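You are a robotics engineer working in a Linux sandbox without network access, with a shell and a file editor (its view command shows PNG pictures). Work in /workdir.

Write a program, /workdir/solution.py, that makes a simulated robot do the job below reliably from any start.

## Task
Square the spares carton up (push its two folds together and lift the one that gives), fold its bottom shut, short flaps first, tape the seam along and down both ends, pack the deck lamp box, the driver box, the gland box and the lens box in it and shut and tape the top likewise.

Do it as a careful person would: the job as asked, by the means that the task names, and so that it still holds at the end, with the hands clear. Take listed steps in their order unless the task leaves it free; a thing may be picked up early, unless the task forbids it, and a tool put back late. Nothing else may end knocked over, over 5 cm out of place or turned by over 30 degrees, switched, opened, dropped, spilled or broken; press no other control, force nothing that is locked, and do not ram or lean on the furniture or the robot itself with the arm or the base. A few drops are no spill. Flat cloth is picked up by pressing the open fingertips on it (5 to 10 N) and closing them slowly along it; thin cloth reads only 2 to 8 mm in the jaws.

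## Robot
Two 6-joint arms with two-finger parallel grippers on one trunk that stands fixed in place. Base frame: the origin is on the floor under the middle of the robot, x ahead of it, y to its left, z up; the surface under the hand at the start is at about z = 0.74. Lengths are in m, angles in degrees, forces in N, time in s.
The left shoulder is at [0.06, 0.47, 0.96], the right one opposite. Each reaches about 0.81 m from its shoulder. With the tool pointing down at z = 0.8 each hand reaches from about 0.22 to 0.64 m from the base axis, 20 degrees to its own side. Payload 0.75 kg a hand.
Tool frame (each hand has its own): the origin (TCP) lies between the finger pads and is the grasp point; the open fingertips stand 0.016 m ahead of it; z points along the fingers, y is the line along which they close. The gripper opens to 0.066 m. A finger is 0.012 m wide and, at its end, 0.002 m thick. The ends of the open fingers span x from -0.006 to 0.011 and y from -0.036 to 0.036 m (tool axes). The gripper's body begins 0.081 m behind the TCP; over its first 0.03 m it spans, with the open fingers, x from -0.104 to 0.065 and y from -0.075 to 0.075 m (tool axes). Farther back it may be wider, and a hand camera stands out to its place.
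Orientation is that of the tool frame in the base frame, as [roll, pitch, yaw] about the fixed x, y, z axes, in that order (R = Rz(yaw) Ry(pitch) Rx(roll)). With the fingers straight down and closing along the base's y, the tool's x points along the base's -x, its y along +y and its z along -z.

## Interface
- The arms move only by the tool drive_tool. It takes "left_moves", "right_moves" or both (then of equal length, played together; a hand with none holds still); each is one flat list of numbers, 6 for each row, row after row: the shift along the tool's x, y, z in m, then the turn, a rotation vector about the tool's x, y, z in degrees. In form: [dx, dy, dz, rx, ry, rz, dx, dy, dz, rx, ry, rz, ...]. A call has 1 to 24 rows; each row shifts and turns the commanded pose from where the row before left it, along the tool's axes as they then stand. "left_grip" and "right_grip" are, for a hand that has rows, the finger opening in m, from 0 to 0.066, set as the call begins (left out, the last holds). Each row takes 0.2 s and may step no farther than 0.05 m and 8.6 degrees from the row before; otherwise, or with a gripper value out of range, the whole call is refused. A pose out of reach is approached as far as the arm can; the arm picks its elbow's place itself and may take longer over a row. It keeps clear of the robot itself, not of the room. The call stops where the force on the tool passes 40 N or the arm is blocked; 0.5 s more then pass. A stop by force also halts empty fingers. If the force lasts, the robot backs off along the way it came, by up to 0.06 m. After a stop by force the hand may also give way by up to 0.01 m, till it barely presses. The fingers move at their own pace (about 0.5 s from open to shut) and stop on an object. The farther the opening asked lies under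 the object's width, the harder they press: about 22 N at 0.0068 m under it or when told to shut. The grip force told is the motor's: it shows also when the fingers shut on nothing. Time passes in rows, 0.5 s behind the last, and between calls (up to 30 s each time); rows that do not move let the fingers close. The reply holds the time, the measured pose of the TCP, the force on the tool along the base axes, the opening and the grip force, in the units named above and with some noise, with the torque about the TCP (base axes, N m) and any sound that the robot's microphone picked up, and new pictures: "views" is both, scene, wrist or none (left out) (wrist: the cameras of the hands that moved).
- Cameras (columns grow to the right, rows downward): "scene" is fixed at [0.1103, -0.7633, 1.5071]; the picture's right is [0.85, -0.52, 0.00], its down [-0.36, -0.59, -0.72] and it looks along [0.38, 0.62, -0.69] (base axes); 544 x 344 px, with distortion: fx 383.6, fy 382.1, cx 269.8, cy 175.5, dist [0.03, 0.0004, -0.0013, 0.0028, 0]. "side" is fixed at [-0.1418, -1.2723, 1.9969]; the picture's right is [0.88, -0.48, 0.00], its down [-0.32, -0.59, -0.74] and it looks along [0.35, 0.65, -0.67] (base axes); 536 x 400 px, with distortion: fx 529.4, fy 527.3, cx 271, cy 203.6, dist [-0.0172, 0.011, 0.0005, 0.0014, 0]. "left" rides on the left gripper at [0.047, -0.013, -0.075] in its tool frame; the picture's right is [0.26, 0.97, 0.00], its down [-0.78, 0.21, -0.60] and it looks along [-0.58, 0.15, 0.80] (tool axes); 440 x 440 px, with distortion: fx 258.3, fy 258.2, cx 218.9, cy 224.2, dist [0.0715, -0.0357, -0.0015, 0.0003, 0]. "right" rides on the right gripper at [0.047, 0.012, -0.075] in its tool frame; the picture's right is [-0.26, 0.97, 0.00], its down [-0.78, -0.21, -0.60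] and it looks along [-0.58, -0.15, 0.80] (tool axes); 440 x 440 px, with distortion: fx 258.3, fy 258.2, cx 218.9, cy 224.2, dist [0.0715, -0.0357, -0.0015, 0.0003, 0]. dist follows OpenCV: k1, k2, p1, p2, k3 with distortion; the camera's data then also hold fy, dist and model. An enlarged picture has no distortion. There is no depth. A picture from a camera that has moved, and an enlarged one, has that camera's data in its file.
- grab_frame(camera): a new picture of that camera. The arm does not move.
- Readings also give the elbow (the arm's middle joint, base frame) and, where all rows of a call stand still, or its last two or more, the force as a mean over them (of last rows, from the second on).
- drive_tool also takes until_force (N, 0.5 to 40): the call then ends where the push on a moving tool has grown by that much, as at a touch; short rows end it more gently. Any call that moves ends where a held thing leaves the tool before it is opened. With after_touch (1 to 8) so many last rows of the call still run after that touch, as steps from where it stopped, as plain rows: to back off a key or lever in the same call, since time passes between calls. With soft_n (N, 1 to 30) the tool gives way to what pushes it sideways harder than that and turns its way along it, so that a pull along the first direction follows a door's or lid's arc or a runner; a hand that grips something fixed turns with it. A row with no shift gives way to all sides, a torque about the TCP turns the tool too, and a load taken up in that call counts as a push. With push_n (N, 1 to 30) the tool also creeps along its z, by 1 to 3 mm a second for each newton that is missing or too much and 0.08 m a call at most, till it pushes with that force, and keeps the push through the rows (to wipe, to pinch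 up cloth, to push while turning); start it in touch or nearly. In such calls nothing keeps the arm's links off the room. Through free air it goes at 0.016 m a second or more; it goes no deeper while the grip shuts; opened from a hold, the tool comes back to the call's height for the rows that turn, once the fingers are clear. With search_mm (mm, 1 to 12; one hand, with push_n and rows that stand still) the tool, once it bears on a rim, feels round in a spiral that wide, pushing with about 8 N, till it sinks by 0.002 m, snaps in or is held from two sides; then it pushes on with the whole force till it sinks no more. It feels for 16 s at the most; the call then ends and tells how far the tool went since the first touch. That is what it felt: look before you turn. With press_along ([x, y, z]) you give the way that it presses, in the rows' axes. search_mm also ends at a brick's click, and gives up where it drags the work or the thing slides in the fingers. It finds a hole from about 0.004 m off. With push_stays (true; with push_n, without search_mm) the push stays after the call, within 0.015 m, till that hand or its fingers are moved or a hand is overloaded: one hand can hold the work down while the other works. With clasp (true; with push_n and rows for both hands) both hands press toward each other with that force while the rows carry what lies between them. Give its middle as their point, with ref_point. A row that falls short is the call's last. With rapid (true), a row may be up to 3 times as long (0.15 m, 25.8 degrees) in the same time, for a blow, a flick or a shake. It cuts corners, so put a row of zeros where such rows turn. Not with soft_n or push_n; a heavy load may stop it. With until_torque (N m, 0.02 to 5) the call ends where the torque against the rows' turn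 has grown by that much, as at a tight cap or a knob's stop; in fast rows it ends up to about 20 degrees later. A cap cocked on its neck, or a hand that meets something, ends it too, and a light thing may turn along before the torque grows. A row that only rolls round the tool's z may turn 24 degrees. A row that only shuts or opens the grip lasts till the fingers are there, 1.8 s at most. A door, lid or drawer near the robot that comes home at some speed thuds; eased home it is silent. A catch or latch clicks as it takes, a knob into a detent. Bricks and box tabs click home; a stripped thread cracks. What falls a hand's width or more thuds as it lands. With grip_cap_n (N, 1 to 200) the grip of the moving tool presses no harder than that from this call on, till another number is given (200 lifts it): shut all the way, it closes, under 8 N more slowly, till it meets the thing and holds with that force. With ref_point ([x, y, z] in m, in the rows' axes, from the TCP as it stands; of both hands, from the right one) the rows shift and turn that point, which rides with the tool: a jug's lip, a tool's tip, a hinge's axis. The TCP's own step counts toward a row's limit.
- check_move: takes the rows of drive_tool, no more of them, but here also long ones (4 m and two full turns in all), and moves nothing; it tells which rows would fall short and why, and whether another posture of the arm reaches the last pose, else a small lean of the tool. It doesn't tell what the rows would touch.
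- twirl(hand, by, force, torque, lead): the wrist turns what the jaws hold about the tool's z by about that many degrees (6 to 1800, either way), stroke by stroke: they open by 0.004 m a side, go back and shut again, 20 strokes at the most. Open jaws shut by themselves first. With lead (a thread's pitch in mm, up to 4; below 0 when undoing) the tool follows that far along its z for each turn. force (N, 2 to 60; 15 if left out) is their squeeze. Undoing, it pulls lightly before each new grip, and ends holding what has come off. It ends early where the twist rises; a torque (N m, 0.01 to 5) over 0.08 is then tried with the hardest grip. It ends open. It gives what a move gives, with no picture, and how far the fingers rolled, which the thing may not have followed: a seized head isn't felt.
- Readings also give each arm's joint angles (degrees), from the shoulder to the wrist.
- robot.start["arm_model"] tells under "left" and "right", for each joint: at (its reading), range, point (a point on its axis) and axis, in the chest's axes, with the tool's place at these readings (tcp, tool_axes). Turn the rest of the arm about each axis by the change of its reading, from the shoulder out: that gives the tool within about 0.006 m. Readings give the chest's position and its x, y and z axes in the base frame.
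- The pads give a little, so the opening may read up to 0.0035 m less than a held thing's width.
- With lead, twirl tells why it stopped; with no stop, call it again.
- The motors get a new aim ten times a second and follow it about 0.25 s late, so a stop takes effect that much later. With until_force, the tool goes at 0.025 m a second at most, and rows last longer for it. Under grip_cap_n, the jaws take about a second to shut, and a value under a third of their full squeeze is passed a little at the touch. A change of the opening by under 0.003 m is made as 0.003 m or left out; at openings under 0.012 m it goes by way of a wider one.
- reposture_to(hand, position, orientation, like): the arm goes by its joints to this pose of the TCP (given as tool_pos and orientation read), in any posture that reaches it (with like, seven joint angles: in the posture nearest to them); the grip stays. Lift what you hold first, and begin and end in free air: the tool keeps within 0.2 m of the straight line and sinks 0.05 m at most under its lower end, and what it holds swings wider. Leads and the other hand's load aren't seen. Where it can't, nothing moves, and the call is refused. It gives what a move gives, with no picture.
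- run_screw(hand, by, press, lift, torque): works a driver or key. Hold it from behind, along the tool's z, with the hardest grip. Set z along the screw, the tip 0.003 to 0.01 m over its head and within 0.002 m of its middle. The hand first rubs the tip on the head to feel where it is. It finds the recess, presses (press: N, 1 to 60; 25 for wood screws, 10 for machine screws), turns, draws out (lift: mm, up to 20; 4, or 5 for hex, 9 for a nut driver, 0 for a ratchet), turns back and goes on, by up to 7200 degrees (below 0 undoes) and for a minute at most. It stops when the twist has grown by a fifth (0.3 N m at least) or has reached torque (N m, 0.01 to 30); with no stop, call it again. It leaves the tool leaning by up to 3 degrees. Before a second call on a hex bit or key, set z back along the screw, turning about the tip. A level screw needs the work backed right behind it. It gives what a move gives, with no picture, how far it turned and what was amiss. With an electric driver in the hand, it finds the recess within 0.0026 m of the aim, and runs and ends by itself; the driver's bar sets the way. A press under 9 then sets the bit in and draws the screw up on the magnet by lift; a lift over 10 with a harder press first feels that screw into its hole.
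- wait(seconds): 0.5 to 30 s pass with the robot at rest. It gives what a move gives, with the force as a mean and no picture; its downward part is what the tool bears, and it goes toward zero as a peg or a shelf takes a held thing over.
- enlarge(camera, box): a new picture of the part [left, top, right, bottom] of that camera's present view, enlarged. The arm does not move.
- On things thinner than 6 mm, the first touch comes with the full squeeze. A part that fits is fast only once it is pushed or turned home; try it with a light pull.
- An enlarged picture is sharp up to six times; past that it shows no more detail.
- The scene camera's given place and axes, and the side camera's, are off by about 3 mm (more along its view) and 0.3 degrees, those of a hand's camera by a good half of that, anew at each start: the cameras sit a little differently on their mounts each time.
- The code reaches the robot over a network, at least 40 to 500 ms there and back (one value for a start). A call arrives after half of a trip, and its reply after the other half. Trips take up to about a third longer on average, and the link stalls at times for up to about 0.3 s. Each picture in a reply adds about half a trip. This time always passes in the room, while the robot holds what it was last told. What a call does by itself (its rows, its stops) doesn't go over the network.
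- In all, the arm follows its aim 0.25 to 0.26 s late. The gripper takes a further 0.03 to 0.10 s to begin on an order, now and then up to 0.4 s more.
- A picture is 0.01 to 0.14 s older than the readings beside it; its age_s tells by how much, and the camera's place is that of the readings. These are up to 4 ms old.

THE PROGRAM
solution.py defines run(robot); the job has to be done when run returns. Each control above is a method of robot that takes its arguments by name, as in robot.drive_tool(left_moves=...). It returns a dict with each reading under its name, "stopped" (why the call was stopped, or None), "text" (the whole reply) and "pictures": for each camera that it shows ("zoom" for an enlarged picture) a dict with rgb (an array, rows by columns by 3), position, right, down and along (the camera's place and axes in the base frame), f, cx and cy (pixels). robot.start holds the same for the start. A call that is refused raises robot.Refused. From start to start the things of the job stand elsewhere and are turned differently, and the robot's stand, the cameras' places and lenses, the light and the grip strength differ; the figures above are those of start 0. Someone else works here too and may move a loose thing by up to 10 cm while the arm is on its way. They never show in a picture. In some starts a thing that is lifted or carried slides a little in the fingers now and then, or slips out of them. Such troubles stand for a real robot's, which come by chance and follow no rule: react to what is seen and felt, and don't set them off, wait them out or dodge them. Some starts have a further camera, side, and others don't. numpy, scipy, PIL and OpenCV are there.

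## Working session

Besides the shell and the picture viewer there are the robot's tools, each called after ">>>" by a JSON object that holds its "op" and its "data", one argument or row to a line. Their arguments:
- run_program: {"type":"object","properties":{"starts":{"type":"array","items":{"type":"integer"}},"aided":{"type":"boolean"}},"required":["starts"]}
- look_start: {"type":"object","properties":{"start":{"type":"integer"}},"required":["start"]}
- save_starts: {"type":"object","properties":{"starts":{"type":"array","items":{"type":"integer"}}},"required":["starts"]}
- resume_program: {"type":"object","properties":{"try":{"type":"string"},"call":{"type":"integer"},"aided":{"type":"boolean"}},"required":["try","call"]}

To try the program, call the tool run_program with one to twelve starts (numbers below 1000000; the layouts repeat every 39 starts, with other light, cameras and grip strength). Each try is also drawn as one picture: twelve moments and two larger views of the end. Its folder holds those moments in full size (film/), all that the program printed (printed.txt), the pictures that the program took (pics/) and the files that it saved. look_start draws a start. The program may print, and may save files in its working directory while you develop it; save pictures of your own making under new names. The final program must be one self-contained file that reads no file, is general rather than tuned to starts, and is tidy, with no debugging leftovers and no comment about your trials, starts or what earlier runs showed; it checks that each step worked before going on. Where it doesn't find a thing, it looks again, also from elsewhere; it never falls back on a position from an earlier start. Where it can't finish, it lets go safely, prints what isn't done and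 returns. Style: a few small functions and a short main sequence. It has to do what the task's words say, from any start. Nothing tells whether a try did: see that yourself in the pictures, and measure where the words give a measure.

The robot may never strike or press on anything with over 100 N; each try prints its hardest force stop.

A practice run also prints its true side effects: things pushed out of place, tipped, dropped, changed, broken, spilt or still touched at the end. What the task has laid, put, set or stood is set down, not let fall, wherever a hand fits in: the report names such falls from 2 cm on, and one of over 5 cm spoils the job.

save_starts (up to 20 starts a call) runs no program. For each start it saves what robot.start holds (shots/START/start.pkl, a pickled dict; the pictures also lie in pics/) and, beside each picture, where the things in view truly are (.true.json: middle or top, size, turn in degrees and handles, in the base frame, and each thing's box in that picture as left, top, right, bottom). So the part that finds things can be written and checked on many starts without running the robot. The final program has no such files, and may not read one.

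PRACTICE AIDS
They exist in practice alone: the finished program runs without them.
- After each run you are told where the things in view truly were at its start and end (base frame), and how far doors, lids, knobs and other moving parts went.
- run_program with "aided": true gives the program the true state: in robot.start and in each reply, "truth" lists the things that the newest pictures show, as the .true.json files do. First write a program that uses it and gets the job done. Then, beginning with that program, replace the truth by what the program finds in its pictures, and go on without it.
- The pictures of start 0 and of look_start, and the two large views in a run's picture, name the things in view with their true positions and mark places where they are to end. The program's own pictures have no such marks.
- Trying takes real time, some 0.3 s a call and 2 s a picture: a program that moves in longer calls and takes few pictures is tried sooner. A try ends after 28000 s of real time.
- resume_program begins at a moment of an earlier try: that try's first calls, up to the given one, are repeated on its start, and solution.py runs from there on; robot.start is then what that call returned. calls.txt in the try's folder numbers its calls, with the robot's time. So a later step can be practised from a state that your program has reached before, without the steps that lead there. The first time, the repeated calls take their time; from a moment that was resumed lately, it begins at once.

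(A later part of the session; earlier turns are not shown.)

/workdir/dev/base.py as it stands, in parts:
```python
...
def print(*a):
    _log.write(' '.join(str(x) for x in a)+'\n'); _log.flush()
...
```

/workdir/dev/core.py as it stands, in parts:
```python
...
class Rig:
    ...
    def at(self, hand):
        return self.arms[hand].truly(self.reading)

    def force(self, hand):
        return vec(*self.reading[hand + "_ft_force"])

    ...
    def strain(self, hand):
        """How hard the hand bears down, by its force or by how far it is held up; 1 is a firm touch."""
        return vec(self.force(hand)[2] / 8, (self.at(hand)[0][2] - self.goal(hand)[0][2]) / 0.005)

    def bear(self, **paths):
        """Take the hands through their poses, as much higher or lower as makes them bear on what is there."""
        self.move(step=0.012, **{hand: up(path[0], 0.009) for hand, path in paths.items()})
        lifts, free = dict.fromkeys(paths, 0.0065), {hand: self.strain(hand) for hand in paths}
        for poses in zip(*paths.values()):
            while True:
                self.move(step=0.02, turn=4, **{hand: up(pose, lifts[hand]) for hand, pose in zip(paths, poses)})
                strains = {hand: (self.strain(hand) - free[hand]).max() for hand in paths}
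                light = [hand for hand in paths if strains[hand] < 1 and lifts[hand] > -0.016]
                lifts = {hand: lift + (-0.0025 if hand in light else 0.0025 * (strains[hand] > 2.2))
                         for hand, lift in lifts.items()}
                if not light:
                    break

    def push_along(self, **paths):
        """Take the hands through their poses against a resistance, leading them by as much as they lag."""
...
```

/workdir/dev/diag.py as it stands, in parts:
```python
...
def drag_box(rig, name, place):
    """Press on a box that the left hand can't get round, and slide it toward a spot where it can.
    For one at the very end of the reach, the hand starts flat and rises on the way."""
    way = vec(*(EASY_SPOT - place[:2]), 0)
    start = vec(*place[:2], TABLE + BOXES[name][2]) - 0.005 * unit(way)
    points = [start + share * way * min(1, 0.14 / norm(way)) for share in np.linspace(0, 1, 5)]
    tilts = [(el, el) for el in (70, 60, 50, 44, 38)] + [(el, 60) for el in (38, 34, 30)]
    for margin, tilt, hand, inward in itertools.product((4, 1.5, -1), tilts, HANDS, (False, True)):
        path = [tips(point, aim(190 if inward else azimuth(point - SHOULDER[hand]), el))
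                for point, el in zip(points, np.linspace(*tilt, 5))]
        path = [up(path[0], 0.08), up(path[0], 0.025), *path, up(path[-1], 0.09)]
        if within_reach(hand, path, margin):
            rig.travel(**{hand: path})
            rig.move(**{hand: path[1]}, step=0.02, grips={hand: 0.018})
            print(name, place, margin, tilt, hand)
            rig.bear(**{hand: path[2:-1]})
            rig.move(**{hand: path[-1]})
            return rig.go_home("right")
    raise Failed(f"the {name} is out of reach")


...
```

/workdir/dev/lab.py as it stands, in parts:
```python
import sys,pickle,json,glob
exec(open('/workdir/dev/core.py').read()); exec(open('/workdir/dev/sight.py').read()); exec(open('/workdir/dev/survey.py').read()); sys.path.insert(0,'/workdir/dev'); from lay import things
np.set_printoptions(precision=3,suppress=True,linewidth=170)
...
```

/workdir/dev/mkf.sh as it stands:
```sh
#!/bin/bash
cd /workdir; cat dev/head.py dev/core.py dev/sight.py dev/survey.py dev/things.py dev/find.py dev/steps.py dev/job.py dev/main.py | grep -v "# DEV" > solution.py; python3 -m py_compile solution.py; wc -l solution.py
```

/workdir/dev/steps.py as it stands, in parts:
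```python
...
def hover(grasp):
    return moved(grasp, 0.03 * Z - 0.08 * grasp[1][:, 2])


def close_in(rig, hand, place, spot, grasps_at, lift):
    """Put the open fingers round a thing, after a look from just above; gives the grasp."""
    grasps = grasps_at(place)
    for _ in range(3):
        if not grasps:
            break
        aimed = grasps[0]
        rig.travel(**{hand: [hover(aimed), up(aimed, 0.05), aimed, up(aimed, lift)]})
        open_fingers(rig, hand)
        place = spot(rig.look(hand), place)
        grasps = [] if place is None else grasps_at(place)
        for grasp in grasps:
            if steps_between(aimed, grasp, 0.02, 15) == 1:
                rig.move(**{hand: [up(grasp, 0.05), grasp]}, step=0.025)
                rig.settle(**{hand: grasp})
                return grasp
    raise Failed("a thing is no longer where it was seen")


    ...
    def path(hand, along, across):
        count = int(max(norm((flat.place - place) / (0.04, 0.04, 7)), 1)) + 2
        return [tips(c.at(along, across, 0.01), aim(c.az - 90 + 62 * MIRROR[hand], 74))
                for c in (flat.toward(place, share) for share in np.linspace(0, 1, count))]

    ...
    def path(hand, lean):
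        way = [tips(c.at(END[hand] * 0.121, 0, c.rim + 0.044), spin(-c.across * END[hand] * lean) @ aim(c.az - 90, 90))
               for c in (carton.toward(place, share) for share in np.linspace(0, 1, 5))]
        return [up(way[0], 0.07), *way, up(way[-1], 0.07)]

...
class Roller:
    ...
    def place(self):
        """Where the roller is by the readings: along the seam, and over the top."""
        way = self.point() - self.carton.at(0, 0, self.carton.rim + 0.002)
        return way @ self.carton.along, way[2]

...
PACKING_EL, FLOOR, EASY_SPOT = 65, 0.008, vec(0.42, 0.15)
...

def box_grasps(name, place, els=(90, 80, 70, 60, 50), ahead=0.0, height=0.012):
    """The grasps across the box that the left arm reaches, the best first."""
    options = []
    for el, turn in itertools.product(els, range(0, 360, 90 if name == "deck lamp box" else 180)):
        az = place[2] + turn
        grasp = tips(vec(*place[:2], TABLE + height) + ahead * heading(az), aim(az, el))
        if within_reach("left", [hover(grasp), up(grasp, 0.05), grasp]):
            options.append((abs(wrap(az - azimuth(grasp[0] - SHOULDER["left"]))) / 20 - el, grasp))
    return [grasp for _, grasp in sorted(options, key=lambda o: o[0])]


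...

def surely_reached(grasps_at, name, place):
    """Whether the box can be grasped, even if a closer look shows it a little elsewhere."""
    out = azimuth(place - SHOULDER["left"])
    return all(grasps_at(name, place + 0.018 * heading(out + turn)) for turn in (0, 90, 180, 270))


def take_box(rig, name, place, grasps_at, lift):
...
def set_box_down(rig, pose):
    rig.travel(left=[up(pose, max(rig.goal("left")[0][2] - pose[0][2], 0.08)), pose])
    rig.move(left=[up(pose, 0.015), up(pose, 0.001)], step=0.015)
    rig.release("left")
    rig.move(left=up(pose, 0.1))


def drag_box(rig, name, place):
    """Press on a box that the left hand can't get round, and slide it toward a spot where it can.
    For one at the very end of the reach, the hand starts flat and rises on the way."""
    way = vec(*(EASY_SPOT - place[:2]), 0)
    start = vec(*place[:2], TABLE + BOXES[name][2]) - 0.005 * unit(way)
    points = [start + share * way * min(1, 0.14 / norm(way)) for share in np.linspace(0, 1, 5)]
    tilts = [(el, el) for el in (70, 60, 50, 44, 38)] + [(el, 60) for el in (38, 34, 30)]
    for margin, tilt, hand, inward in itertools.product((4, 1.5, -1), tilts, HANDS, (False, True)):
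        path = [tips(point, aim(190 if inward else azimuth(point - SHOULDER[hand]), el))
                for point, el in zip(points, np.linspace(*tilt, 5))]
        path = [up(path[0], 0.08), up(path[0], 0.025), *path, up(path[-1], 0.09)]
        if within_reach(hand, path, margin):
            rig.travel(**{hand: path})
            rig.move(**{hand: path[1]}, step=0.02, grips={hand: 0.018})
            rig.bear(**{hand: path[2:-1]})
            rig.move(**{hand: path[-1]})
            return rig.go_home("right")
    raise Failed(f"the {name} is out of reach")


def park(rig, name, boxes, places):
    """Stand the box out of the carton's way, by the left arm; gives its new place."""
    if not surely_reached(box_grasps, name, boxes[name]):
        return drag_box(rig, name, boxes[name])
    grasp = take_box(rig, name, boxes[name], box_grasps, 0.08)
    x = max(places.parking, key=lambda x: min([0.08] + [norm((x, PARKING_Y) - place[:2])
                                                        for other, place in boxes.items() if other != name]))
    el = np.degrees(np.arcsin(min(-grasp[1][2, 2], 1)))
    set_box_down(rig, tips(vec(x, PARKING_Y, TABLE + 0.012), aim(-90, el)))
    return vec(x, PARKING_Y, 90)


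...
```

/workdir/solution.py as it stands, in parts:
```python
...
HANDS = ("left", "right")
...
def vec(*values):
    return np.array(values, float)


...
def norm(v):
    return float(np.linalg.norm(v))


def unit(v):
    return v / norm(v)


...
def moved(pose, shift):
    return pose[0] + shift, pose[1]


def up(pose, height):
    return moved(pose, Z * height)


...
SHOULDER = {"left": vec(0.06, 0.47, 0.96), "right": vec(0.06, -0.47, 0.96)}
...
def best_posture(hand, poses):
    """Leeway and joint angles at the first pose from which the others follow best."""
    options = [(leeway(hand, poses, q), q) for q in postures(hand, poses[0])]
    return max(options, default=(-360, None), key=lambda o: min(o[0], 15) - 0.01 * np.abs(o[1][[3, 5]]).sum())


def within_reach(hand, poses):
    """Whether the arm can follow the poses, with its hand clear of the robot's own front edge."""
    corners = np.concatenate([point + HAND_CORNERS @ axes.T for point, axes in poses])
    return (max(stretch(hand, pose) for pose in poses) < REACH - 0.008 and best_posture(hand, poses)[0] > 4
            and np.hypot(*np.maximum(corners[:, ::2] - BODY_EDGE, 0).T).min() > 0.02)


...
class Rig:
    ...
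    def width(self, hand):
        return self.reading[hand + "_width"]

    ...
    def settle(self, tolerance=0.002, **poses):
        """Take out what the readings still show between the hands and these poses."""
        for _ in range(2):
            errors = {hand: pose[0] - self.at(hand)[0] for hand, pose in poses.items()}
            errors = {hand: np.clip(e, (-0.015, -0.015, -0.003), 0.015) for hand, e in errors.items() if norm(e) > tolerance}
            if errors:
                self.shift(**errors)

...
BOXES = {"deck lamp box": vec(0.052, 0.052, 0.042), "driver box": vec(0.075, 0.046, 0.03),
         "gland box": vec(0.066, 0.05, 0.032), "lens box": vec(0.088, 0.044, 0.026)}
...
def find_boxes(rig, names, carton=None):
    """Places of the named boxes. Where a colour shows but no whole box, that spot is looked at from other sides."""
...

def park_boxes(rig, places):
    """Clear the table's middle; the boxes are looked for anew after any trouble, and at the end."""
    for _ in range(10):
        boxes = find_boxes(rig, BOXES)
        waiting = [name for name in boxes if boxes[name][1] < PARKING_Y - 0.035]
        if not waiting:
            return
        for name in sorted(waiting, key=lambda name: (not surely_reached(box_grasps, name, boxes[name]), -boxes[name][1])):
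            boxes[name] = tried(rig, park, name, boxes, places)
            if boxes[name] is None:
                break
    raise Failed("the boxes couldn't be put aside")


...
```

View /workdir/pics/t.png

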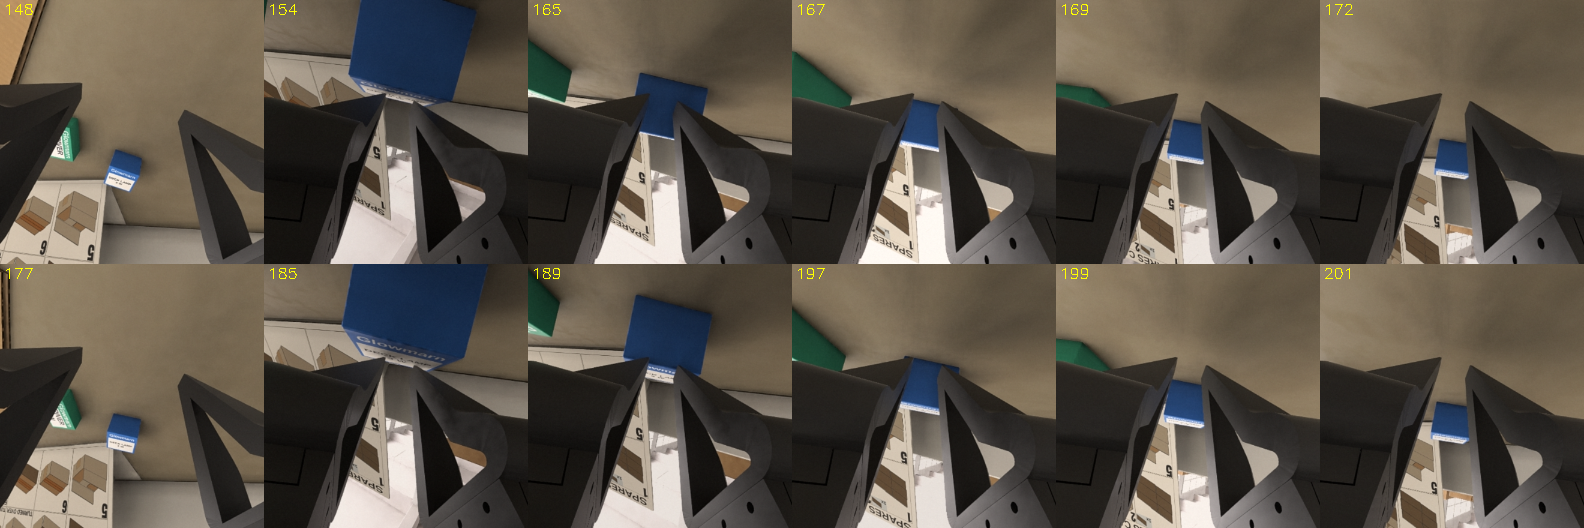

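```bash
cd /workdir; python3 - <<'E'
p='/workdir/dev/core.py'; s=open(p).read()
for old,new in (("def bear(self, **paths):","def bear(self, firmness=1, **paths):"),
 ("if strains[hand] < 1 and lifts[hand] > -0.016]","if strains[hand] < firmness and lifts[hand] > -0.016]"),
 ("0.0025 * (strains[hand] > 2.2))","0.0025 * (strains[hand] > firmness + 1.2))")):
    assert s.count(old)==1,old; s=s.replace(old,new)
open(p,'w').write(s)
p='/workdir/dev/steps.py'; s=open(p).read()
for old,new in (("rig.bear(**{hand: path[2:-1]})","rig.bear(np.interp(tilt[0], (38, 60), (3, 1)), **{hand: path[2:-1]})"),
 ("For one at the very end of the reach, the hand starts flat and rises on the way.","At the end of the reach the arm is soft: the hand starts flat, bears on deeper, and rises on the way.")):
    assert s.count(old)==1,old; s=s.replace(old,new)
open(p,'w').write(s)
E
dev/mkf.sh; cp solution.py dev/final_102.py; python3 - <<'E'
s=open('/workdir/solution.py').read()
s=s.replace("    park_boxes(rig, places)\n    yield","    park_boxes(rig, places)\n    return\n    yield")
s=s.replace("    for _ in range(10):\n        boxes = find_boxes(rig, BOXES)","    for _ in range(3):\n        boxes = find_boxes(rig, BOXES)")
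s=s.replace("            rig.bear(np","            print(name, place, margin, tilt, hand)\n            rig.bear(np")
s=s.replace("""                if not light:
                    break
""","""                if not light:
                    h = list(paths)[0]; print(round(lifts[h],4), np.round(self.at(h)[0],3), np.round(self.strain(h) - free[h],2), np.round(self.force(h),1))
                    break
""")
open('/workdir/solution.py','w').write(s)
E
python3 -m py_compile solution.py
```

```text
1863 solution.py
```

>>> {"op": "resume_program", "data": {
  "try": "101_start1106",
  "call": 79,
  "aided": true
}}

```text
start 1106: the program ran to its end; ended at 339 s after 107 calls; force stops 0; side effects: none; picture: runs/105_start1106/film.png
truly, at the start (base frame, m): spares carton middle [0.386, -0.14, 0.742], turned -53.0 degrees; deck lamp box middle [0.598, 0.063, 0.761], turned 60.0 degrees; spares carton inside top [0.35, -0.166, 0.818], turned -53.0 degrees; driver box middle [0.596, -0.05, 0.755], turned -23.0 degrees; gland box middle [0.398, 0.214, 0.756], turned 122.0 degrees; lens box middle [0.497, 0.059, 0.753], turned 24.0 degrees; spares carton back bottom flap middle [0.404, -0.313, 0.751], turned to 0.0 degrees (shut 90.0, open 0.0); spares carton back wall middle [0.475, -0.26, 0.751], turned to 178.0 degrees (shut 90.0, open 0.0); spares carton front bottom flap middle [0.315, -0.192, 0.742], turned to 0.0 degrees (shut 90.0, open 0.0); spares carton left bottom flap middle [0.297, -0.162, 0.748], turned to 0.0 degrees (shut 90.0, open 0.0); spares carton left wall middle [0.365, -0.111, 0.748], turned to 2.0 degrees (shut 90.0, open 0.0); spares carton back top flap middle [0.547, -0.207, 0.751], turned to 0.0 degrees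 (shut 90.0, open 0.0); spares carton front top flap middle [0.457, -0.087, 0.742], turned to 0.0 degrees (shut 90.0, open 0.0); spares carton left top flap middle [0.433, -0.061, 0.748], turned to 0.0 degrees (shut 90.0, open 0.0); red tape gun middle [0.521, -0.571, 0.769], turned 31.0 degrees
truly, at the end (base frame, m): spares carton middle [0.386, -0.14, 0.742], turned -53.0 degrees; deck lamp box middle [0.677, 0.037, 0.761], turned 58.0 degrees; spares carton inside top [0.35, -0.166, 0.818], turned -53.0 degrees; driver box middle [0.596, -0.05, 0.755], turned -23.0 degrees; gland box middle [0.3, 0.286, 0.756], turned 0.0 degrees; lens box middle [0.382, 0.287, 0.753], turned -89.0 degrees; spares carton left top flap middle [0.433, -0.061, 0.748], turned to 0.0 degrees (shut 90.0, open 0.0); spares carton front top flap middle [0.457, -0.087, 0.742], turned to 0.0 degrees (shut 90.0, open 0.0); spares carton left wall middle [0.365, -0.111, 0.748], turned to 2.0 degrees (shut 90.0, open 0.0); spares carton back bottom flap middle [0.404, -0.313, 0.751], turned to 0.0 degrees (shut 90.0, open 0.0); spares carton back top flap middle [0.547, -0.207, 0.751], turned to 0.0 degrees (shut 90.0, open 0.0)
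truly, parts that move: spares carton back bottom flap turns from 90 (shut) to 0 (open) degrees: 0 at the start, 0 to 0 on the way, 0 at the end; spares carton back wall turns from 90 (shut) to 0 (open) degrees: 178 at the start, 178 to 178 on the way, 178 at the end; spares carton front bottom flap turns from 90 (shut) to 0 (open) degrees: 0 at the start, 0 to 0 on the way, 0 at the end; spares carton left bottom flap turns from 90 (shut) to 0 (open) degrees: 0 at the start, 0 to 0 on the way, 0 at the end; spares carton left wall turns from 90 (shut) to 0 (open) degrees: 2 at the start, 2 to 2 on the way, 2 at the end; spares carton back top flap turns from 90 (shut) to 0 (open) degrees: 0 at the start, 0 to 0 on the way, 0 at the end; spares carton front top flap turns from 90 (shut) to 0 (open) degrees: 0 at the start, 0 to 0 on the way, 0 at the end; spares carton left top flap turns from 90 (shut) to 0 (open) degrees: 0 at the start, 0 to 0 on the way, 0 at the end
deck lamp box [6.68484763e-01 4.10582556e-02 2.40330167e+02] 4 (34, 60) left
-0.0085 [0.666 0.042 0.801] [0.54 3.47] [-5.7  3.5  7.5]
-0.016 [0.633 0.059 0.781] [-0.11  0.69] [-2.8  1.9  2.3]
-0.016 [0.6   0.073 0.779] [-0.88  0.01] [ 6.5 -5.1 -3.8]
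-0.016 [0.57  0.085 0.779] [-0.84 -0.07] [ 7.3 -5.2 -3.5]
-0.016 [0.537 0.1   0.778] [-0.91 -0.58] [ 6.  -3.4 -4.1]
deck lamp box [6.68956564e-01 4.04537171e-02 2.39999693e+02] 4 (30, 60) left
-0.0085 [0.666 0.042 0.8  ] [0.52 3.32] [-5.4  3.6  8.1]
-0.016 [0.632 0.058 0.777] [-0.2  -0.15] [-5.6  5.2  2.3]
-0.016 [0.602 0.072 0.778] [-1.04 -0.19] [ 6.9 -5.2 -4.4]
-0.016 [0.571 0.086 0.778] [-0.99 -0.43] [ 6.5 -5.3 -4. ]
-0.016 [0.541 0.099 0.779] [-0.94 -0.54] [ 6.8 -4.9 -3.6]
deck lamp box [6.69150931e-01 4.04571366e-02 1.49599194e+02] 4 (30, 60) left
-0.0085 [0.667 0.042 0.8  ] [0.41 3.44] [-2.2  3.5  6.3]
-0.016 [0.632 0.059 0.778] [-0.04  0.22] [-6.1  5.5  2.7]
-0.016 [0.603 0.072 0.778] [-0.94 -0.1 ] [ 6.1 -6.1 -4.5]
-0.016 [0.572 0.086 0.779] [-0.98 -0.14] [ 7.1 -4.8 -4.8]
-0.016 [0.541 0.099 0.779] [-0.8  -0.35] [ 7.3 -5.  -3.4]
Gave up: the boxes couldn't be put aside. Not done: squaring the carton up, shutting its bottom, taping its bottom, packing the boxes, shutting its top, taping its top.
```

```bash
cd /workdir; cp dev/final_101.py solution.py; cat runs/105_start1106/printed.txt
```

```text
deck lamp box [6.68484763e-01 4.10582556e-02 2.40330167e+02] 4 (34, 60) left
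-0.0085 [0.666 0.042 0.801] [0.54 3.47] [-5.7  3.5  7.5]
-0.016 [0.633 0.059 0.781] [-0.11  0.69] [-2.8  1.9  2.3]
-0.016 [0.6   0.073 0.779] [-0.88  0.01] [ 6.5 -5.1 -3.8]
-0.016 [0.57  0.085 0.779] [-0.84 -0.07] [ 7.3 -5.2 -3.5]
-0.016 [0.537 0.1   0.778] [-0.91 -0.58] [ 6.  -3.4 -4.1]
deck lamp box [6.68956564e-01 4.04537171e-02 2.39999693e+02] 4 (30, 60) left
-0.0085 [0.666 0.042 0.8  ] [0.52 3.32] [-5.4  3.6  8.1]
-0.016 [0.632 0.058 0.777] [-0.2  -0.15] [-5.6  5.2  2.3]
-0.016 [0.602 0.072 0.778] [-1.04 -0.19] [ 6.9 -5.2 -4.4]
-0.016 [0.571 0.086 0.778] [-0.99 -0.43] [ 6.5 -5.3 -4. ]
-0.016 [0.541 0.099 0.779] [-0.94 -0.54] [ 6.8 -4.9 -3.6]
deck lamp box [6.69150931e-01 4.04571366e-02 1.49599194e+02] 4 (30, 60) left
-0.0085 [0.667 0.042 0.8  ] [0.41 3.44] [-2.2  3.5  6.3]
-0.016 [0.632 0.059 0.778] [-0.04  0.22] [-6.1  5.5  2.7]
-0.016 [0.603 0.072 0.778] [-0.94 -0.1 ] [ 6.1 -6.1 -4.5]
-0.016 [0.572 0.086 0.779] [-0.98 -0.14] [ 7.1 -4.8 -4.8]
-0.016 [0.541 0.099 0.779] [-0.8  -0.35] [ 7.3 -5.  -3.4]
Gave up: the boxes couldn't be put aside. Not done: squaring the carton up, shutting its bottom, taping its bottom, packing the boxes, shutting its top, taping its top.
```

```bash
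cd /workdir; python3 - <<'E'
p='/workdir/dev/steps.py'; s=open(p).read()
for old,new in (
 ("def box_grasps(name, place, els=(90, 80, 70, 60, 50), ahead=0.0, height=0.012):","def box_grasps(name, place, els=(90, 80, 70, 60, 50), ahead=0.0, height=0.012, margin=4):"),
 ('''if within_reach("left", [hover(grasp), up(grasp, 0.05), grasp]):''','''if within_reach("left", [hover(grasp), up(grasp, 0.05), grasp], margin):'''),
 ('''def surely_reached(''','''def far_grasps(name, place):
    """Flat grasps on the near end of a box at the end of the reach."""
    ahead = 0.02 - BOXES[name][0] / 2
    return [grasp for margin in (3, 0) for grasp in box_grasps(name, place, (44, 39, 34), ahead, 0.022, margin)]


def surely_reached('''),
 ('''def park(rig, name, boxes, places):''','''def pull_box(rig, name, place):
    """Pinch a far box by its near end, and set it down nearer."""
    grasp = take_box(rig, name, place, far_grasps, 0.06)
    set_box_down(rig, moved(grasp, 0.12 * unit(vec(*(EASY_SPOT - place[:2]), 0))))


def park(rig, name, boxes, places):'''),
 ('''        return drag_box(rig, name, boxes[name])
''','''        far = min(norm(boxes[name][:2] - SHOULDER[hand][:2]) for hand in HANDS) > 0.71
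        return (pull_box if far and far_grasps(name, boxes[name]) else drag_box)(rig, name, boxes[name])
'''),
 ("for margin, tilt, hand, inward in itertools.product((4, 1.5, -1), tilts,","for margin, tilt, hand, inward in itertools.product((4, 1), tilts,")):
    assert s.count(old)==1,old; s=s.replace(old,new)
open(p,'w').write(s)
E
cat > /tmp/r3.py <<'E'
exec(open('/tmp/ub.py').read())
for name in ('deck lamp box','lens box'):
  for x,y in ((0.65,0.04),(0.668,0.041),(0.677,0.037),(0.685,0.035)):
    o=[]
    for a in (58,70,85,100,135,150,170):
        g=far_grasps(name,vec(x,y,a))
        if g:
            t=moved(g[0],0.12*unit(vec(*(EASY_SPOT-(x,y)),0)))
            o.append('%d:el%d m%.0f'%(a,np.degrees(np.arcsin(-g[0][1][2,2])).round(),best_posture('left',[up(t,0.08),t])[0]))
    print(name,x,y,o)
E
python3 /tmp/r3.py; sed -n '/^def hover/,/^def /p' solution.py | head; dev/mkf.sh; cp solution.py dev/final_102.py; python3 - <<'E'
s=open('/workdir/solution.py').read()
s=s.replace("    park_boxes(rig, places)\n    yield","    park_boxes(rig, places)\n    return\n    yield")
s=s.replace("    for _ in range(10):\n        boxes = find_boxes(rig, BOXES)","    for _ in range(2):\n        boxes = find_boxes(rig, BOXES); print(boxes)")
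s=s.replace("    set_box_down(rig, moved(grasp, 0.12","    print('pinched', grasp[0], rig.width('left'))\n    set_box_down(rig, moved(grasp, 0.12")
open('/workdir/solution.py','w').write(s)
E
python3 -m py_compile solution.py
```

```text
deck lamp box 0.65 0.04 ['58:el44 m7', '70:el44 m22', '135:el44 m9', '150:el44 m13', '170:el39 m22']
deck lamp box 0.668 0.041 ['58:el39 m7', '70:el39 m22', '135:el34 m22', '150:el39 m12']
deck lamp box 0.677 0.037 ['58:el39 m4', '135:el34 m21', '150:el39 m11']
deck lamp box 0.685 0.035 []
lens box 0.65 0.04 ['135:el44 m8', '150:el44 m12', '170:el44 m25']
lens box 0.668 0.041 ['135:el44 m12', '150:el44 m11', '170:el39 m22']
lens box 0.677 0.037 ['135:el44 m13', '150:el44 m12']
lens box 0.685 0.035 ['135:el34 m22', '150:el39 m12']
def hover(grasp):
    return moved(grasp, 0.03 * Z - 0.08 * grasp[1][:, 2])


def close_in(rig, hand, place, spot, grasps_at, lift):
1876 solution.py
```

>>> {"op": "resume_program", "data": {
  "try": "101_start1106",
  "call": 79,
  "aided": true
}}

```text
start 1106: the program ran to its end; ended at 310 s after 81 calls; force stops 0; side effects: none; picture: runs/106_start1106/film.png
truly, at the start (base frame, m): spares carton middle [0.386, -0.14, 0.742], turned -53.0 degrees; deck lamp box middle [0.598, 0.063, 0.761], turned 60.0 degrees; spares carton inside top [0.35, -0.166, 0.818], turned -53.0 degrees; driver box middle [0.596, -0.05, 0.755], turned -23.0 degrees; gland box middle [0.398, 0.214, 0.756], turned 122.0 degrees; lens box middle [0.497, 0.059, 0.753], turned 24.0 degrees; spares carton back bottom flap middle [0.404, -0.313, 0.751], turned to 0.0 degrees (shut 90.0, open 0.0); spares carton back wall middle [0.475, -0.26, 0.751], turned to 178.0 degrees (shut 90.0, open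 0.0); spares carton front bottom flap middle [0.315, -0.192, 0.742], turned to 0.0 degrees (shut 90.0, open 0.0); spares carton left bottom flap middle [0.297, -0.162, 0.748], turned to 0.0 degrees (shut 90.0, open 0.0); spares carton left wall middle [0.365, -0.111, 0.748], turned to 2.0 degrees (shut 90.0, open 0.0); spares carton back top flap middle [0.547, -0.207, 0.751], turned to 0.0 degrees (shut 90.0, open 0.0); spares carton front top flap middle [0.457, -0.087, 0.742], turned to 0.0 degrees (shut 90.0, open 0.0); spares carton left top flap middle [0.433, -0.061, 0.748], turned to 0.0 degrees (shut 90.0, open 0.0); red tape gun middle [0.521, -0.571, 0.769], turned 31.0 degrees
truly, at the end (base frame, m): deck lamp box middle [0.461, 0.286, 0.761], turned 1.0 degrees; spares carton inside top [0.35, -0.166, 0.818], turned -53.0 degrees; driver box middle [0.518, 0.047, 0.755], turned -14.0 degrees; gland box middle [0.3, 0.286, 0.756], turned 0.0 degrees; lens box middle [0.382, 0.287, 0.753], turned -89.0 degrees; spares carton back bottom flap middle [0.404, -0.313, 0.751], turned to 0.0 degrees (shut 90.0, open 0.0)
truly, parts that move: spares carton back bottom flap turns from 90 (shut) to 0 (open) degrees: 0 at the start, 0 to 0 on the way, 0 at the end; spares carton back wall turns from 90 (shut) to 0 (open) degrees: 178 at the start, 178 to 178 on the way, 178 at the end; spares carton front bottom flap turns from 90 (shut) to 0 (open) degrees: 0 at the start, 0 to 0 on the way, 0 at the end; spares carton left bottom flap turns from 90 (shut) to 0 (open) degrees: 0 at the start, 0 to 0 on the way, 0 at the end; spares carton left wall turns from 90 (shut) to 0 (open) degrees: 2 at the start, 2 to 2 on the way, 2 at the end; spares carton back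 top flap turns from 90 (shut) to 0 (open) degrees: 0 at the start, 0 to 0 on the way, 0 at the end; spares carton front top flap turns from 90 (shut) to 0 (open) degrees: 0 at the start, 0 to 0 on the way, 0 at the end; spares carton left top flap turns from 90 (shut) to 0 (open) degrees: 0 at the start, 0 to 0 on the way, 0 at the end
{'driver box': array([ 5.90289512e-01, -5.14247678e-02,  1.57555722e+02]), 'gland box': array([ 0.29885346,  0.28634562, 88.37496322]), 'deck lamp box': array([6.67430003e-01, 4.08897419e-02, 1.51247876e+02]), 'lens box': array([ 0.38080931,  0.28924657, 90.55791415])}
pinched [0.65545458 0.0469488  0.77311453] 0.0511
{'driver box': array([ 5.90273792e-01, -5.12369333e-02,  1.57952875e+02]), 'gland box': array([ 0.29875678,  0.28643269, 88.31544566]), 'deck lamp box': array([5.59200244e-01, 8.70144960e-02, 1.49640806e+02]), 'lens box': array([ 0.37993648,  0.28897919, 90.79365325])}
Gave up: the boxes couldn't be put aside. Not done: squaring the carton up, shutting its bottom, taping its bottom, packing the boxes, shutting its top, taping its top.
```

```bash
cd /workdir; cp dev/final_101.py solution.py; python3 /tmp/ua.py 106_start1106 "N[-10:]" 5 0.6
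```

```text
[133, 135, 137, 141, 143, 145, 148, 160, 162, 165]
```

View /workdir/pics/t.png

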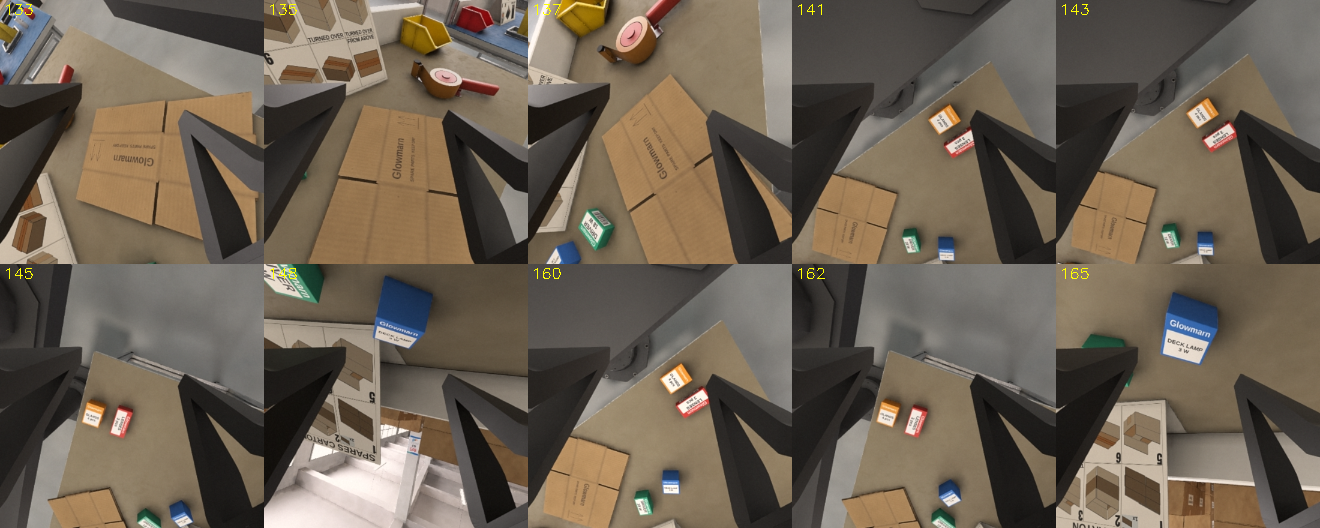

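```bash
cd /workdir; sed -i 's/np.interp(tilt\[0\], (38, 60), (3, 1))/np.interp(tilt[0], (38, 50), (3, 1))/' dev/steps.py; dev/mkf.sh; cp solution.py dev/final_102.py; md5sum solution.py; diff dev/final_101.py solution.py; grep -n "rig.bear(" solution.py; grep -c "print(" solution.py; grep -n "truth\|open(\|pickle" solution.py; python3 -m pyflakes solution.py 2>&1 | head
```

```text
1876 solution.py
478a6201d32dfa6b78660384a78b8e7d  solution.py
180c180
< def within_reach(hand, poses):
---
> def within_reach(hand, poses, margin=4):
183c183
<     return (max(stretch(hand, pose) for pose in poses) < REACH - 0.008 and best_posture(hand, poses)[0] > 4
---
>     return (max(stretch(hand, pose) for pose in poses) < REACH - 0.008 and best_posture(hand, poses)[0] > margin
335c335
<     def bear(self, **paths):
---
>     def bear(self, firmness=1, **paths):
343,344c343,344
<                 light = [hand for hand in paths if strains[hand] < 1 and lifts[hand] > -0.016]
<                 lifts = {hand: lift + (-0.0025 if hand in light else 0.0025 * (strains[hand] > 2.2))
---
>                 light = [hand for hand in paths if strains[hand] < firmness and lifts[hand] > -0.016]
>                 lifts = {hand: lift + (-0.0025 if hand in light else 0.0025 * (strains[hand] > firmness + 1.2))
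1552c1552
< def box_grasps(name, place, els=(90, 80, 70, 60, 50), ahead=0.0, height=0.012):
---
> def box_grasps(name, place, els=(90, 80, 70, 60, 50), ahead=0.0, height=0.012, margin=4):
1558c1558
<         if within_reach("left", [hover(grasp), up(grasp, 0.05), grasp]):
---
>         if within_reach("left", [hover(grasp), up(grasp, 0.05), grasp], margin):
1568a1569,1574
> def far_grasps(name, place):
>     """Flat grasps on the near end of a box at the end of the reach."""
>     ahead = 0.02 - BOXES[name][0] / 2
>     return [grasp for margin in (3, 0) for grasp in box_grasps(name, place, (44, 39, 34), ahead, 0.022, margin)]
> 
> 
1593c1599,1600
<     """Press on a box that the left hand can't get round, and slide it toward a spot where it can."""
---
>     """Press on a box that the left hand can't get round, and slide it toward a spot where it can.
>     At the end of the reach the arm is soft: the hand starts flat, bears on deeper, and rises on the way."""
1597,1598c1604,1607
<     for el, hand, inward in itertools.product((70, 60, 50, 44, 38), HANDS, (False, True)):
<         path = [tips(point, aim(190 if inward else azimuth(point - SHOULDER[hand]), el)) for point in points]
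---
>     tilts = [(el, el) for el in (70, 60, 50, 44, 38)] + [(el, 60) for el in (38, 34, 30)]
>     for margin, tilt, hand, inward in itertools.product((4, 1), tilts, HANDS, (False, True)):
>         path = [tips(point, aim(190 if inward else azimuth(point - SHOULDER[hand]), el))
>                 for point, el in zip(points, np.linspace(*tilt, 5))]
1600c1609
<         if within_reach(hand, path):
---
>         if within_reach(hand, path, margin):
1603c1612
<             rig.bear(**{hand: path[2:-1]})
---
>             rig.bear(np.interp(tilt[0], (38, 50), (3, 1)), **{hand: path[2:-1]})
1608a1618,1623
> def pull_box(rig, name, place):
>     """Pinch a far box by its near end, and set it down nearer."""
>     grasp = take_box(rig, name, place, far_grasps, 0.06)
>     set_box_down(rig, moved(grasp, 0.12 * unit(vec(*(EASY_SPOT - place[:2]), 0))))
> 
> 
1612c1627,1628
<         return drag_box(rig, name, boxes[name])
---
>         far = min(norm(boxes[name][:2] - SHOULDER[hand][:2]) for hand in HANDS) > 0.71
>         return (pull_box if far and far_grasps(name, boxes[name]) else drag_box)(rig, name, boxes[name])
1142:    rig.bear(**paths)
1164:    rig.bear(**for_both(lambda hand: [low[hand]]))
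1612:            rig.bear(np.interp(tilt[0], (38, 50), (3, 1)), **{hand: path[2:-1]})
3
python3.13: No module named pyflakes
```

>>> {"op": "run_program", "data": {
  "starts": [1114,1115,1116,1117,1118,1119,1120,1121,1122,1123,1124,1126],
  "aided": false
}}

```text
start 1114: the program ran to its end; ended at 941 s after 540 calls; force stops 0; side effects: none; picture: runs/107_start1114/film.png
truly, at the start (base frame, m): spares carton middle [0.431, -0.069, 0.742], turned -79.0 degrees; deck lamp box middle [0.382, 0.276, 0.761], turned -120.0 degrees; spares carton inside top [0.387, -0.077, 0.818], turned -79.0 degrees; driver box middle [0.554, 0.177, 0.755], turned 97.0 degrees; gland box middle [0.392, 0.177, 0.756], turned -95.0 degrees; lens box middle [0.588, 0.088, 0.753], turned 1.0 degrees; spares carton left bottom flap middle [0.341, -0.051, 0.748], turned to 0.0 degrees (shut 90.0, open 0.0); spares carton front bottom flap middle [0.344, -0.086, 0.742], turned to 0.0 degrees (shut 90.0, open 0.0); spares carton left wall middle [0.424, -0.034, 0.748], turned to 2.0 degrees (shut 90.0, open 0.0); spares carton back bottom flap middle [0.373, -0.233, 0.751], turned to 0.0 degrees (shut 90.0, open 0.0); spares carton back wall middle [0.46, -0.216, 0.751], turned to 178.0 degrees (shut 90.0, open 0.0); spares carton left top flap middle [0.508, -0.018, 0.748], turned to 0.0 degrees (shut 90.0, open 0.0); spares carton front top flap middle [0.518, -0.052, 0.742], turned to 0.0 degrees (shut 90.0, open 0.0); spares carton back top flap middle [0.547, -0.199, 0.751], turned to 0.0 degrees (shut 90.0, open 0.0)
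truly, at the end (base frame, m): spares carton middle [0.437, -0.079, 0.792], turned -55.0 degrees; deck lamp box middle [0.327, -0.132, 0.767], turned 126.0 degrees; spares carton inside top [0.374, -0.123, 0.748], turned -55.0 degrees; driver box middle [0.444, -0.182, 0.762], turned -144.0 degrees; gland box middle [0.38, -0.085, 0.762], turned -56.0 degrees; lens box middle [0.409, -0.137, 0.759], turned 36.0 degrees; spares carton left top flap middle [0.334, -0.064, 0.838], turned to 92.0 degrees (shut 90.0, open 0.0); spares carton right top flap middle [0.416, -0.187, 0.839], turned to 90.3 degrees (shut 90.0, open 0.0); spares carton left wall middle [0.311, -0.033, 0.792], turned to 87.8 degrees (shut 90.0, open 0.0); spares carton right wall middle [0.439, -0.217, 0.792], turned to 87.8 degrees (shut 90.0, open 0.0); red tape gun middle [0.517, -0.512, 0.769], turned 25.0 degrees; spares carton back top flap middle [0.345, -0.15, 0.843], turned to 90.0 degrees (shut 90.0, open 0.0); spares carton front top flap middle [0.405, -0.101, 0.843], turned to 90.3 degrees (shut 90.0, open 0.0); spares carton left bottom flap middle [0.334, -0.064, 0.745], turned to 89.7 degrees (shut 90.0, open 0.0); spares carton back wall middle [0.314, -0.171, 0.792], turned to 92.2 degrees (shut 90.0, open 0.0); spares carton back bottom flap middle [0.345, -0.15, 0.742], turned to 90.0 degrees (shut 90.0, open 0.0)
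truly, parts that move: spares carton left bottom flap turns from 90 (shut) to 0 (open) degrees: 0 at the start, -11 to 147.1 on the way, 89.7 at the end; spares carton front bottom flap turns from 90 (shut) to 0 (open) degrees: 0 at the start, 0 to 90.3 on the way, 90 at the end; spares carton left wall turns from 90 (shut) to 0 (open) degrees: 2 at the start, 2 to 135 on the way, 87.8 at the end; spares carton back bottom flap turns from 90 (shut) to 0 (open) degrees: 0 at the start, 0 to 90.4 on the way, 90 at the end; spares carton back wall turns from 90 (shut) to 0 (open) degrees: 178 at the start, 45 to 178 on the way, 92.2 at the end; spares carton left top flap turns from 90 (shut) to 0 (open) degrees: 0 at the start, -11 to 152.4 on the way, 92 at the end; spares carton front top flap turns from 90 (shut) to 0 (open) degrees: 0 at the start, 0 to 90.4 on the way, 90.3 at the end; spares carton back top flap turns from 90 (shut) to 0 (open) degrees: 0 at the start, -0.6 to 90.3 on the way, 90 at the end
Done: squaring the carton up.
Done: shutting its bottom.
Done: taping its bottom.
Done: packing the boxes.
Done: shutting its top.
Done: taping its top.

start 1115: the program ran to its end; ended at 177 s after 124 calls; force stops 0; side effects: none; picture: runs/107_start1115/film.png
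truly, at the start (base frame, m): spares carton middle [0.43, -0.21, 0.742], turned -113.0 degrees; deck lamp box middle [0.284, 0.218, 0.761], turned -123.0 degrees; spares carton inside top [0.389, -0.192, 0.818], turned -113.0 degrees; driver box middle [0.284, -0.056, 0.755], turned -58.0 degrees; gland box middle [0.396, 0.019, 0.756], turned -47.0 degrees; lens box middle [0.369, 0.163, 0.753], turned 104.0 degrees; spares carton back top flap middle [0.454, -0.382, 0.751], turned to 0.0 degrees (shut 90.0, open 0.0); spares carton back wall middle [0.372, -0.348, 0.751], turned to 178.0 degrees (shut 90.0, open 0.0); spares carton right top flap middle [0.436, -0.413, 0.744], turned to -0.0 degrees (shut 90.0, open 0.0); spares carton right wall middle [0.358, -0.38, 0.744], turned to 2.0 degrees (shut 90.0, open 0.0); spares carton front top flap middle [0.512, -0.244, 0.742], turned to 0.0 degrees (shut 90.0, open 0.0); spares carton left top flap middle [0.522, -0.21, 0.748], turned to 0.0 degrees (shut 90.0, open 0.0); leaflet middle [0.681, -0.211, 0.873], turned -98.0 degrees; spares carton left wall middle [0.444, -0.177, 0.748], turned to 2.0 degrees (shut 90.0, open 0.0); spares carton back bottom flap middle [0.29, -0.313, 0.751], turned to 0.0 degrees (shut 90.0, open 0.0); spares carton right bottom flap middle [0.28, -0.347, 0.744], turned to -0.0 degrees (shut 90.0, open 0.0)
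truly, at the end (base frame, m): spares carton middle [0.43, -0.21, 0.742], turned -113.0 degrees; deck lamp box middle [0.287, 0.283, 0.761], turned -180.0 degrees; spares carton inside top [0.389, -0.192, 0.818], turned -113.0 degrees; driver box middle [0.284, -0.056, 0.755], turned -58.0 degrees; gland box middle [0.448, 0.283, 0.756], turned 0.0 degrees; lens box middle [0.368, 0.284, 0.753], turned 90.0 degrees; spares carton back wall middle [0.372, -0.348, 0.751], turned to 178.0 degrees (shut 90.0, open 0.0); spares carton back bottom flap middle [0.29, -0.313, 0.751], turned to 0.0 degrees (shut 90.0, open 0.0); spares carton right wall middle [0.358, -0.38, 0.744], turned to 2.0 degrees (shut 90.0, open 0.0); spares carton right bottom flap middle [0.28, -0.347, 0.744], turned to -0.0 degrees (shut 90.0, open 0.0); spares carton back top flap middle [0.454, -0.382, 0.751], turned to 0.0 degrees (shut 90.0, open 0.0); spares carton right top flap middle [0.436, -0.413, 0.744], turned to -0.0 degrees (shut 90.0, open 0.0)
truly, parts that move: spares carton back top flap turns from 90 (shut) to 0 (open) degrees: 0 at the start, 0 to 0 on the way, 0 at the end; spares carton back wall turns from 90 (shut) to 0 (open) degrees: 178 at the start, 178 to 178 on the way, 178 at the end; spares carton right top flap turns from 90 (shut) to 0 (open) degrees: -0 at the start, -0 to -0 on the way, -0 at the end; spares carton right wall turns from 90 (shut) to 0 (open) degrees: 2 at the start, 2 to 2 on the way, 2 at the end; spares carton front top flap turns from 90 (shut) to 0 (open) degrees: 0 at the start, 0 to 0 on the way, 0 at the end; spares carton left top flap turns from 90 (shut) to 0 (open) degrees: 0 at the start, 0 to 0 on the way, 0 at the end; spares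 carton left wall turns from 90 (shut) to 0 (open) degrees: 2 at the start, 2 to 2 on the way, 2 at the end; spares carton back bottom flap turns from 90 (shut) to 0 (open) degrees: 0 at the start, 0 to 0 on the way, 0 at the end
Broke off: the driver box is out of reach.
Broke off: the driver box is out of reach.
Broke off: the driver box is out of reach.
Broke off: the driver box is out of reach.
Broke off: the driver box is out of reach.
Broke off: the driver box is out of reach.
Broke off: the driver box is out of reach.
Broke off: the driver box is out of reach.
Broke off: the driver box is out of reach.
Broke off: the driver box is out of reach.
Gave up: the boxes couldn't be put aside. Not done: squaring the carton up, shutting its bottom, taping its bottom, packing the boxes, shutting its top, taping its top.

start 1116: the program ran to its end; ended at 1266 s after 724 calls; force stops 0; side effects: none; picture: runs/107_start1116/film.png
truly, at the start (base frame, m): spares carton middle [0.458, -0.149, 0.742], turned -87.0 degrees; deck lamp box middle [0.38, 0.061, 0.761], turned -162.0 degrees; spares carton inside top [0.413, -0.152, 0.818], turned -87.0 degrees; driver box middle [0.463, 0.025, 0.755], turned -79.0 degrees; gland box middle [0.562, 0.067, 0.756], turned -96.0 degrees; lens box middle [0.618, 0.202, 0.753], turned 140.0 degrees; spares carton front bottom flap middle [0.369, -0.154, 0.742], turned to 0.0 degrees (shut 90.0, open 0.0); spares carton left bottom flap middle [0.371, -0.119, 0.748], turned to 0.0 degrees (shut 90.0, open 0.0); spares carton back bottom flap middle [0.377, -0.304, 0.751], turned to 0.0 degrees (shut 90.0, open 0.0); spares carton left wall middle [0.456, -0.114, 0.748], turned to 2.0 degrees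 (shut 90.0, open 0.0); spares carton back wall middle [0.466, -0.299, 0.751], turned to 178.0 degrees (shut 90.0, open 0.0); spares carton right bottom flap middle [0.383, -0.339, 0.744], turned to -0.0 degrees (shut 90.0, open 0.0); spares carton right wall middle [0.468, -0.334, 0.744], turned to 2.0 degrees (shut 90.0, open 0.0); spares carton front top flap middle [0.546, -0.144, 0.742], turned to 0.0 degrees (shut 90.0, open 0.0); spares carton left top flap middle [0.54, -0.109, 0.748], turned to 0.0 degrees (shut 90.0, open 0.0); spares carton back top flap middle [0.554, -0.294, 0.751], turned to 0.0 degrees (shut 90.0, open 0.0)
truly, at the end (base frame, m): spares carton middle [0.417, -0.09, 0.792], turned -59.0 degrees; deck lamp box middle [0.31, -0.134, 0.767], turned 33.0 degrees; spares carton inside top [0.351, -0.13, 0.748], turned -59.0 degrees; driver box middle [0.413, -0.191, 0.762], turned 31.0 degrees; gland box middle [0.361, -0.096, 0.762], turned -57.0 degrees; lens box middle [0.384, -0.147, 0.759], turned -147.0 degrees; spares carton left top flap middle [0.316, -0.069, 0.838], turned to 91.0 degrees (shut 90.0, open 0.0); spares carton right top flap middle [0.39, -0.196, 0.839], turned to 90.2 degrees (shut 90.0, open 0.0); spares carton left wall middle [0.295, -0.037, 0.792], turned to 87.6 degrees (shut 90.0, open 0.0); spares carton right wall middle [0.411, -0.228, 0.792], turned to 87.6 degrees (shut 90.0, open 0.0); spares carton front top flap middle [0.384, -0.11, 0.843], turned to 90.3 degrees (shut 90.0, open 0.0); spares carton back top flap middle [0.322, -0.155, 0.843], turned to 89.8 degrees (shut 90.0, open 0.0); spares carton left bottom flap middle [0.316, -0.069, 0.745], turned to 89.7 degrees (shut 90.0, open 0.0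); red tape gun middle [0.514, -0.61, 0.769], turned 30.0 degrees; spares carton right bottom flap middle [0.39, -0.196, 0.745], turned to 89.7 degrees (shut 90.0, open 0.0); spares carton back wall middle [0.289, -0.175, 0.792], turned to 92.4 degrees (shut 90.0, open 0.0)
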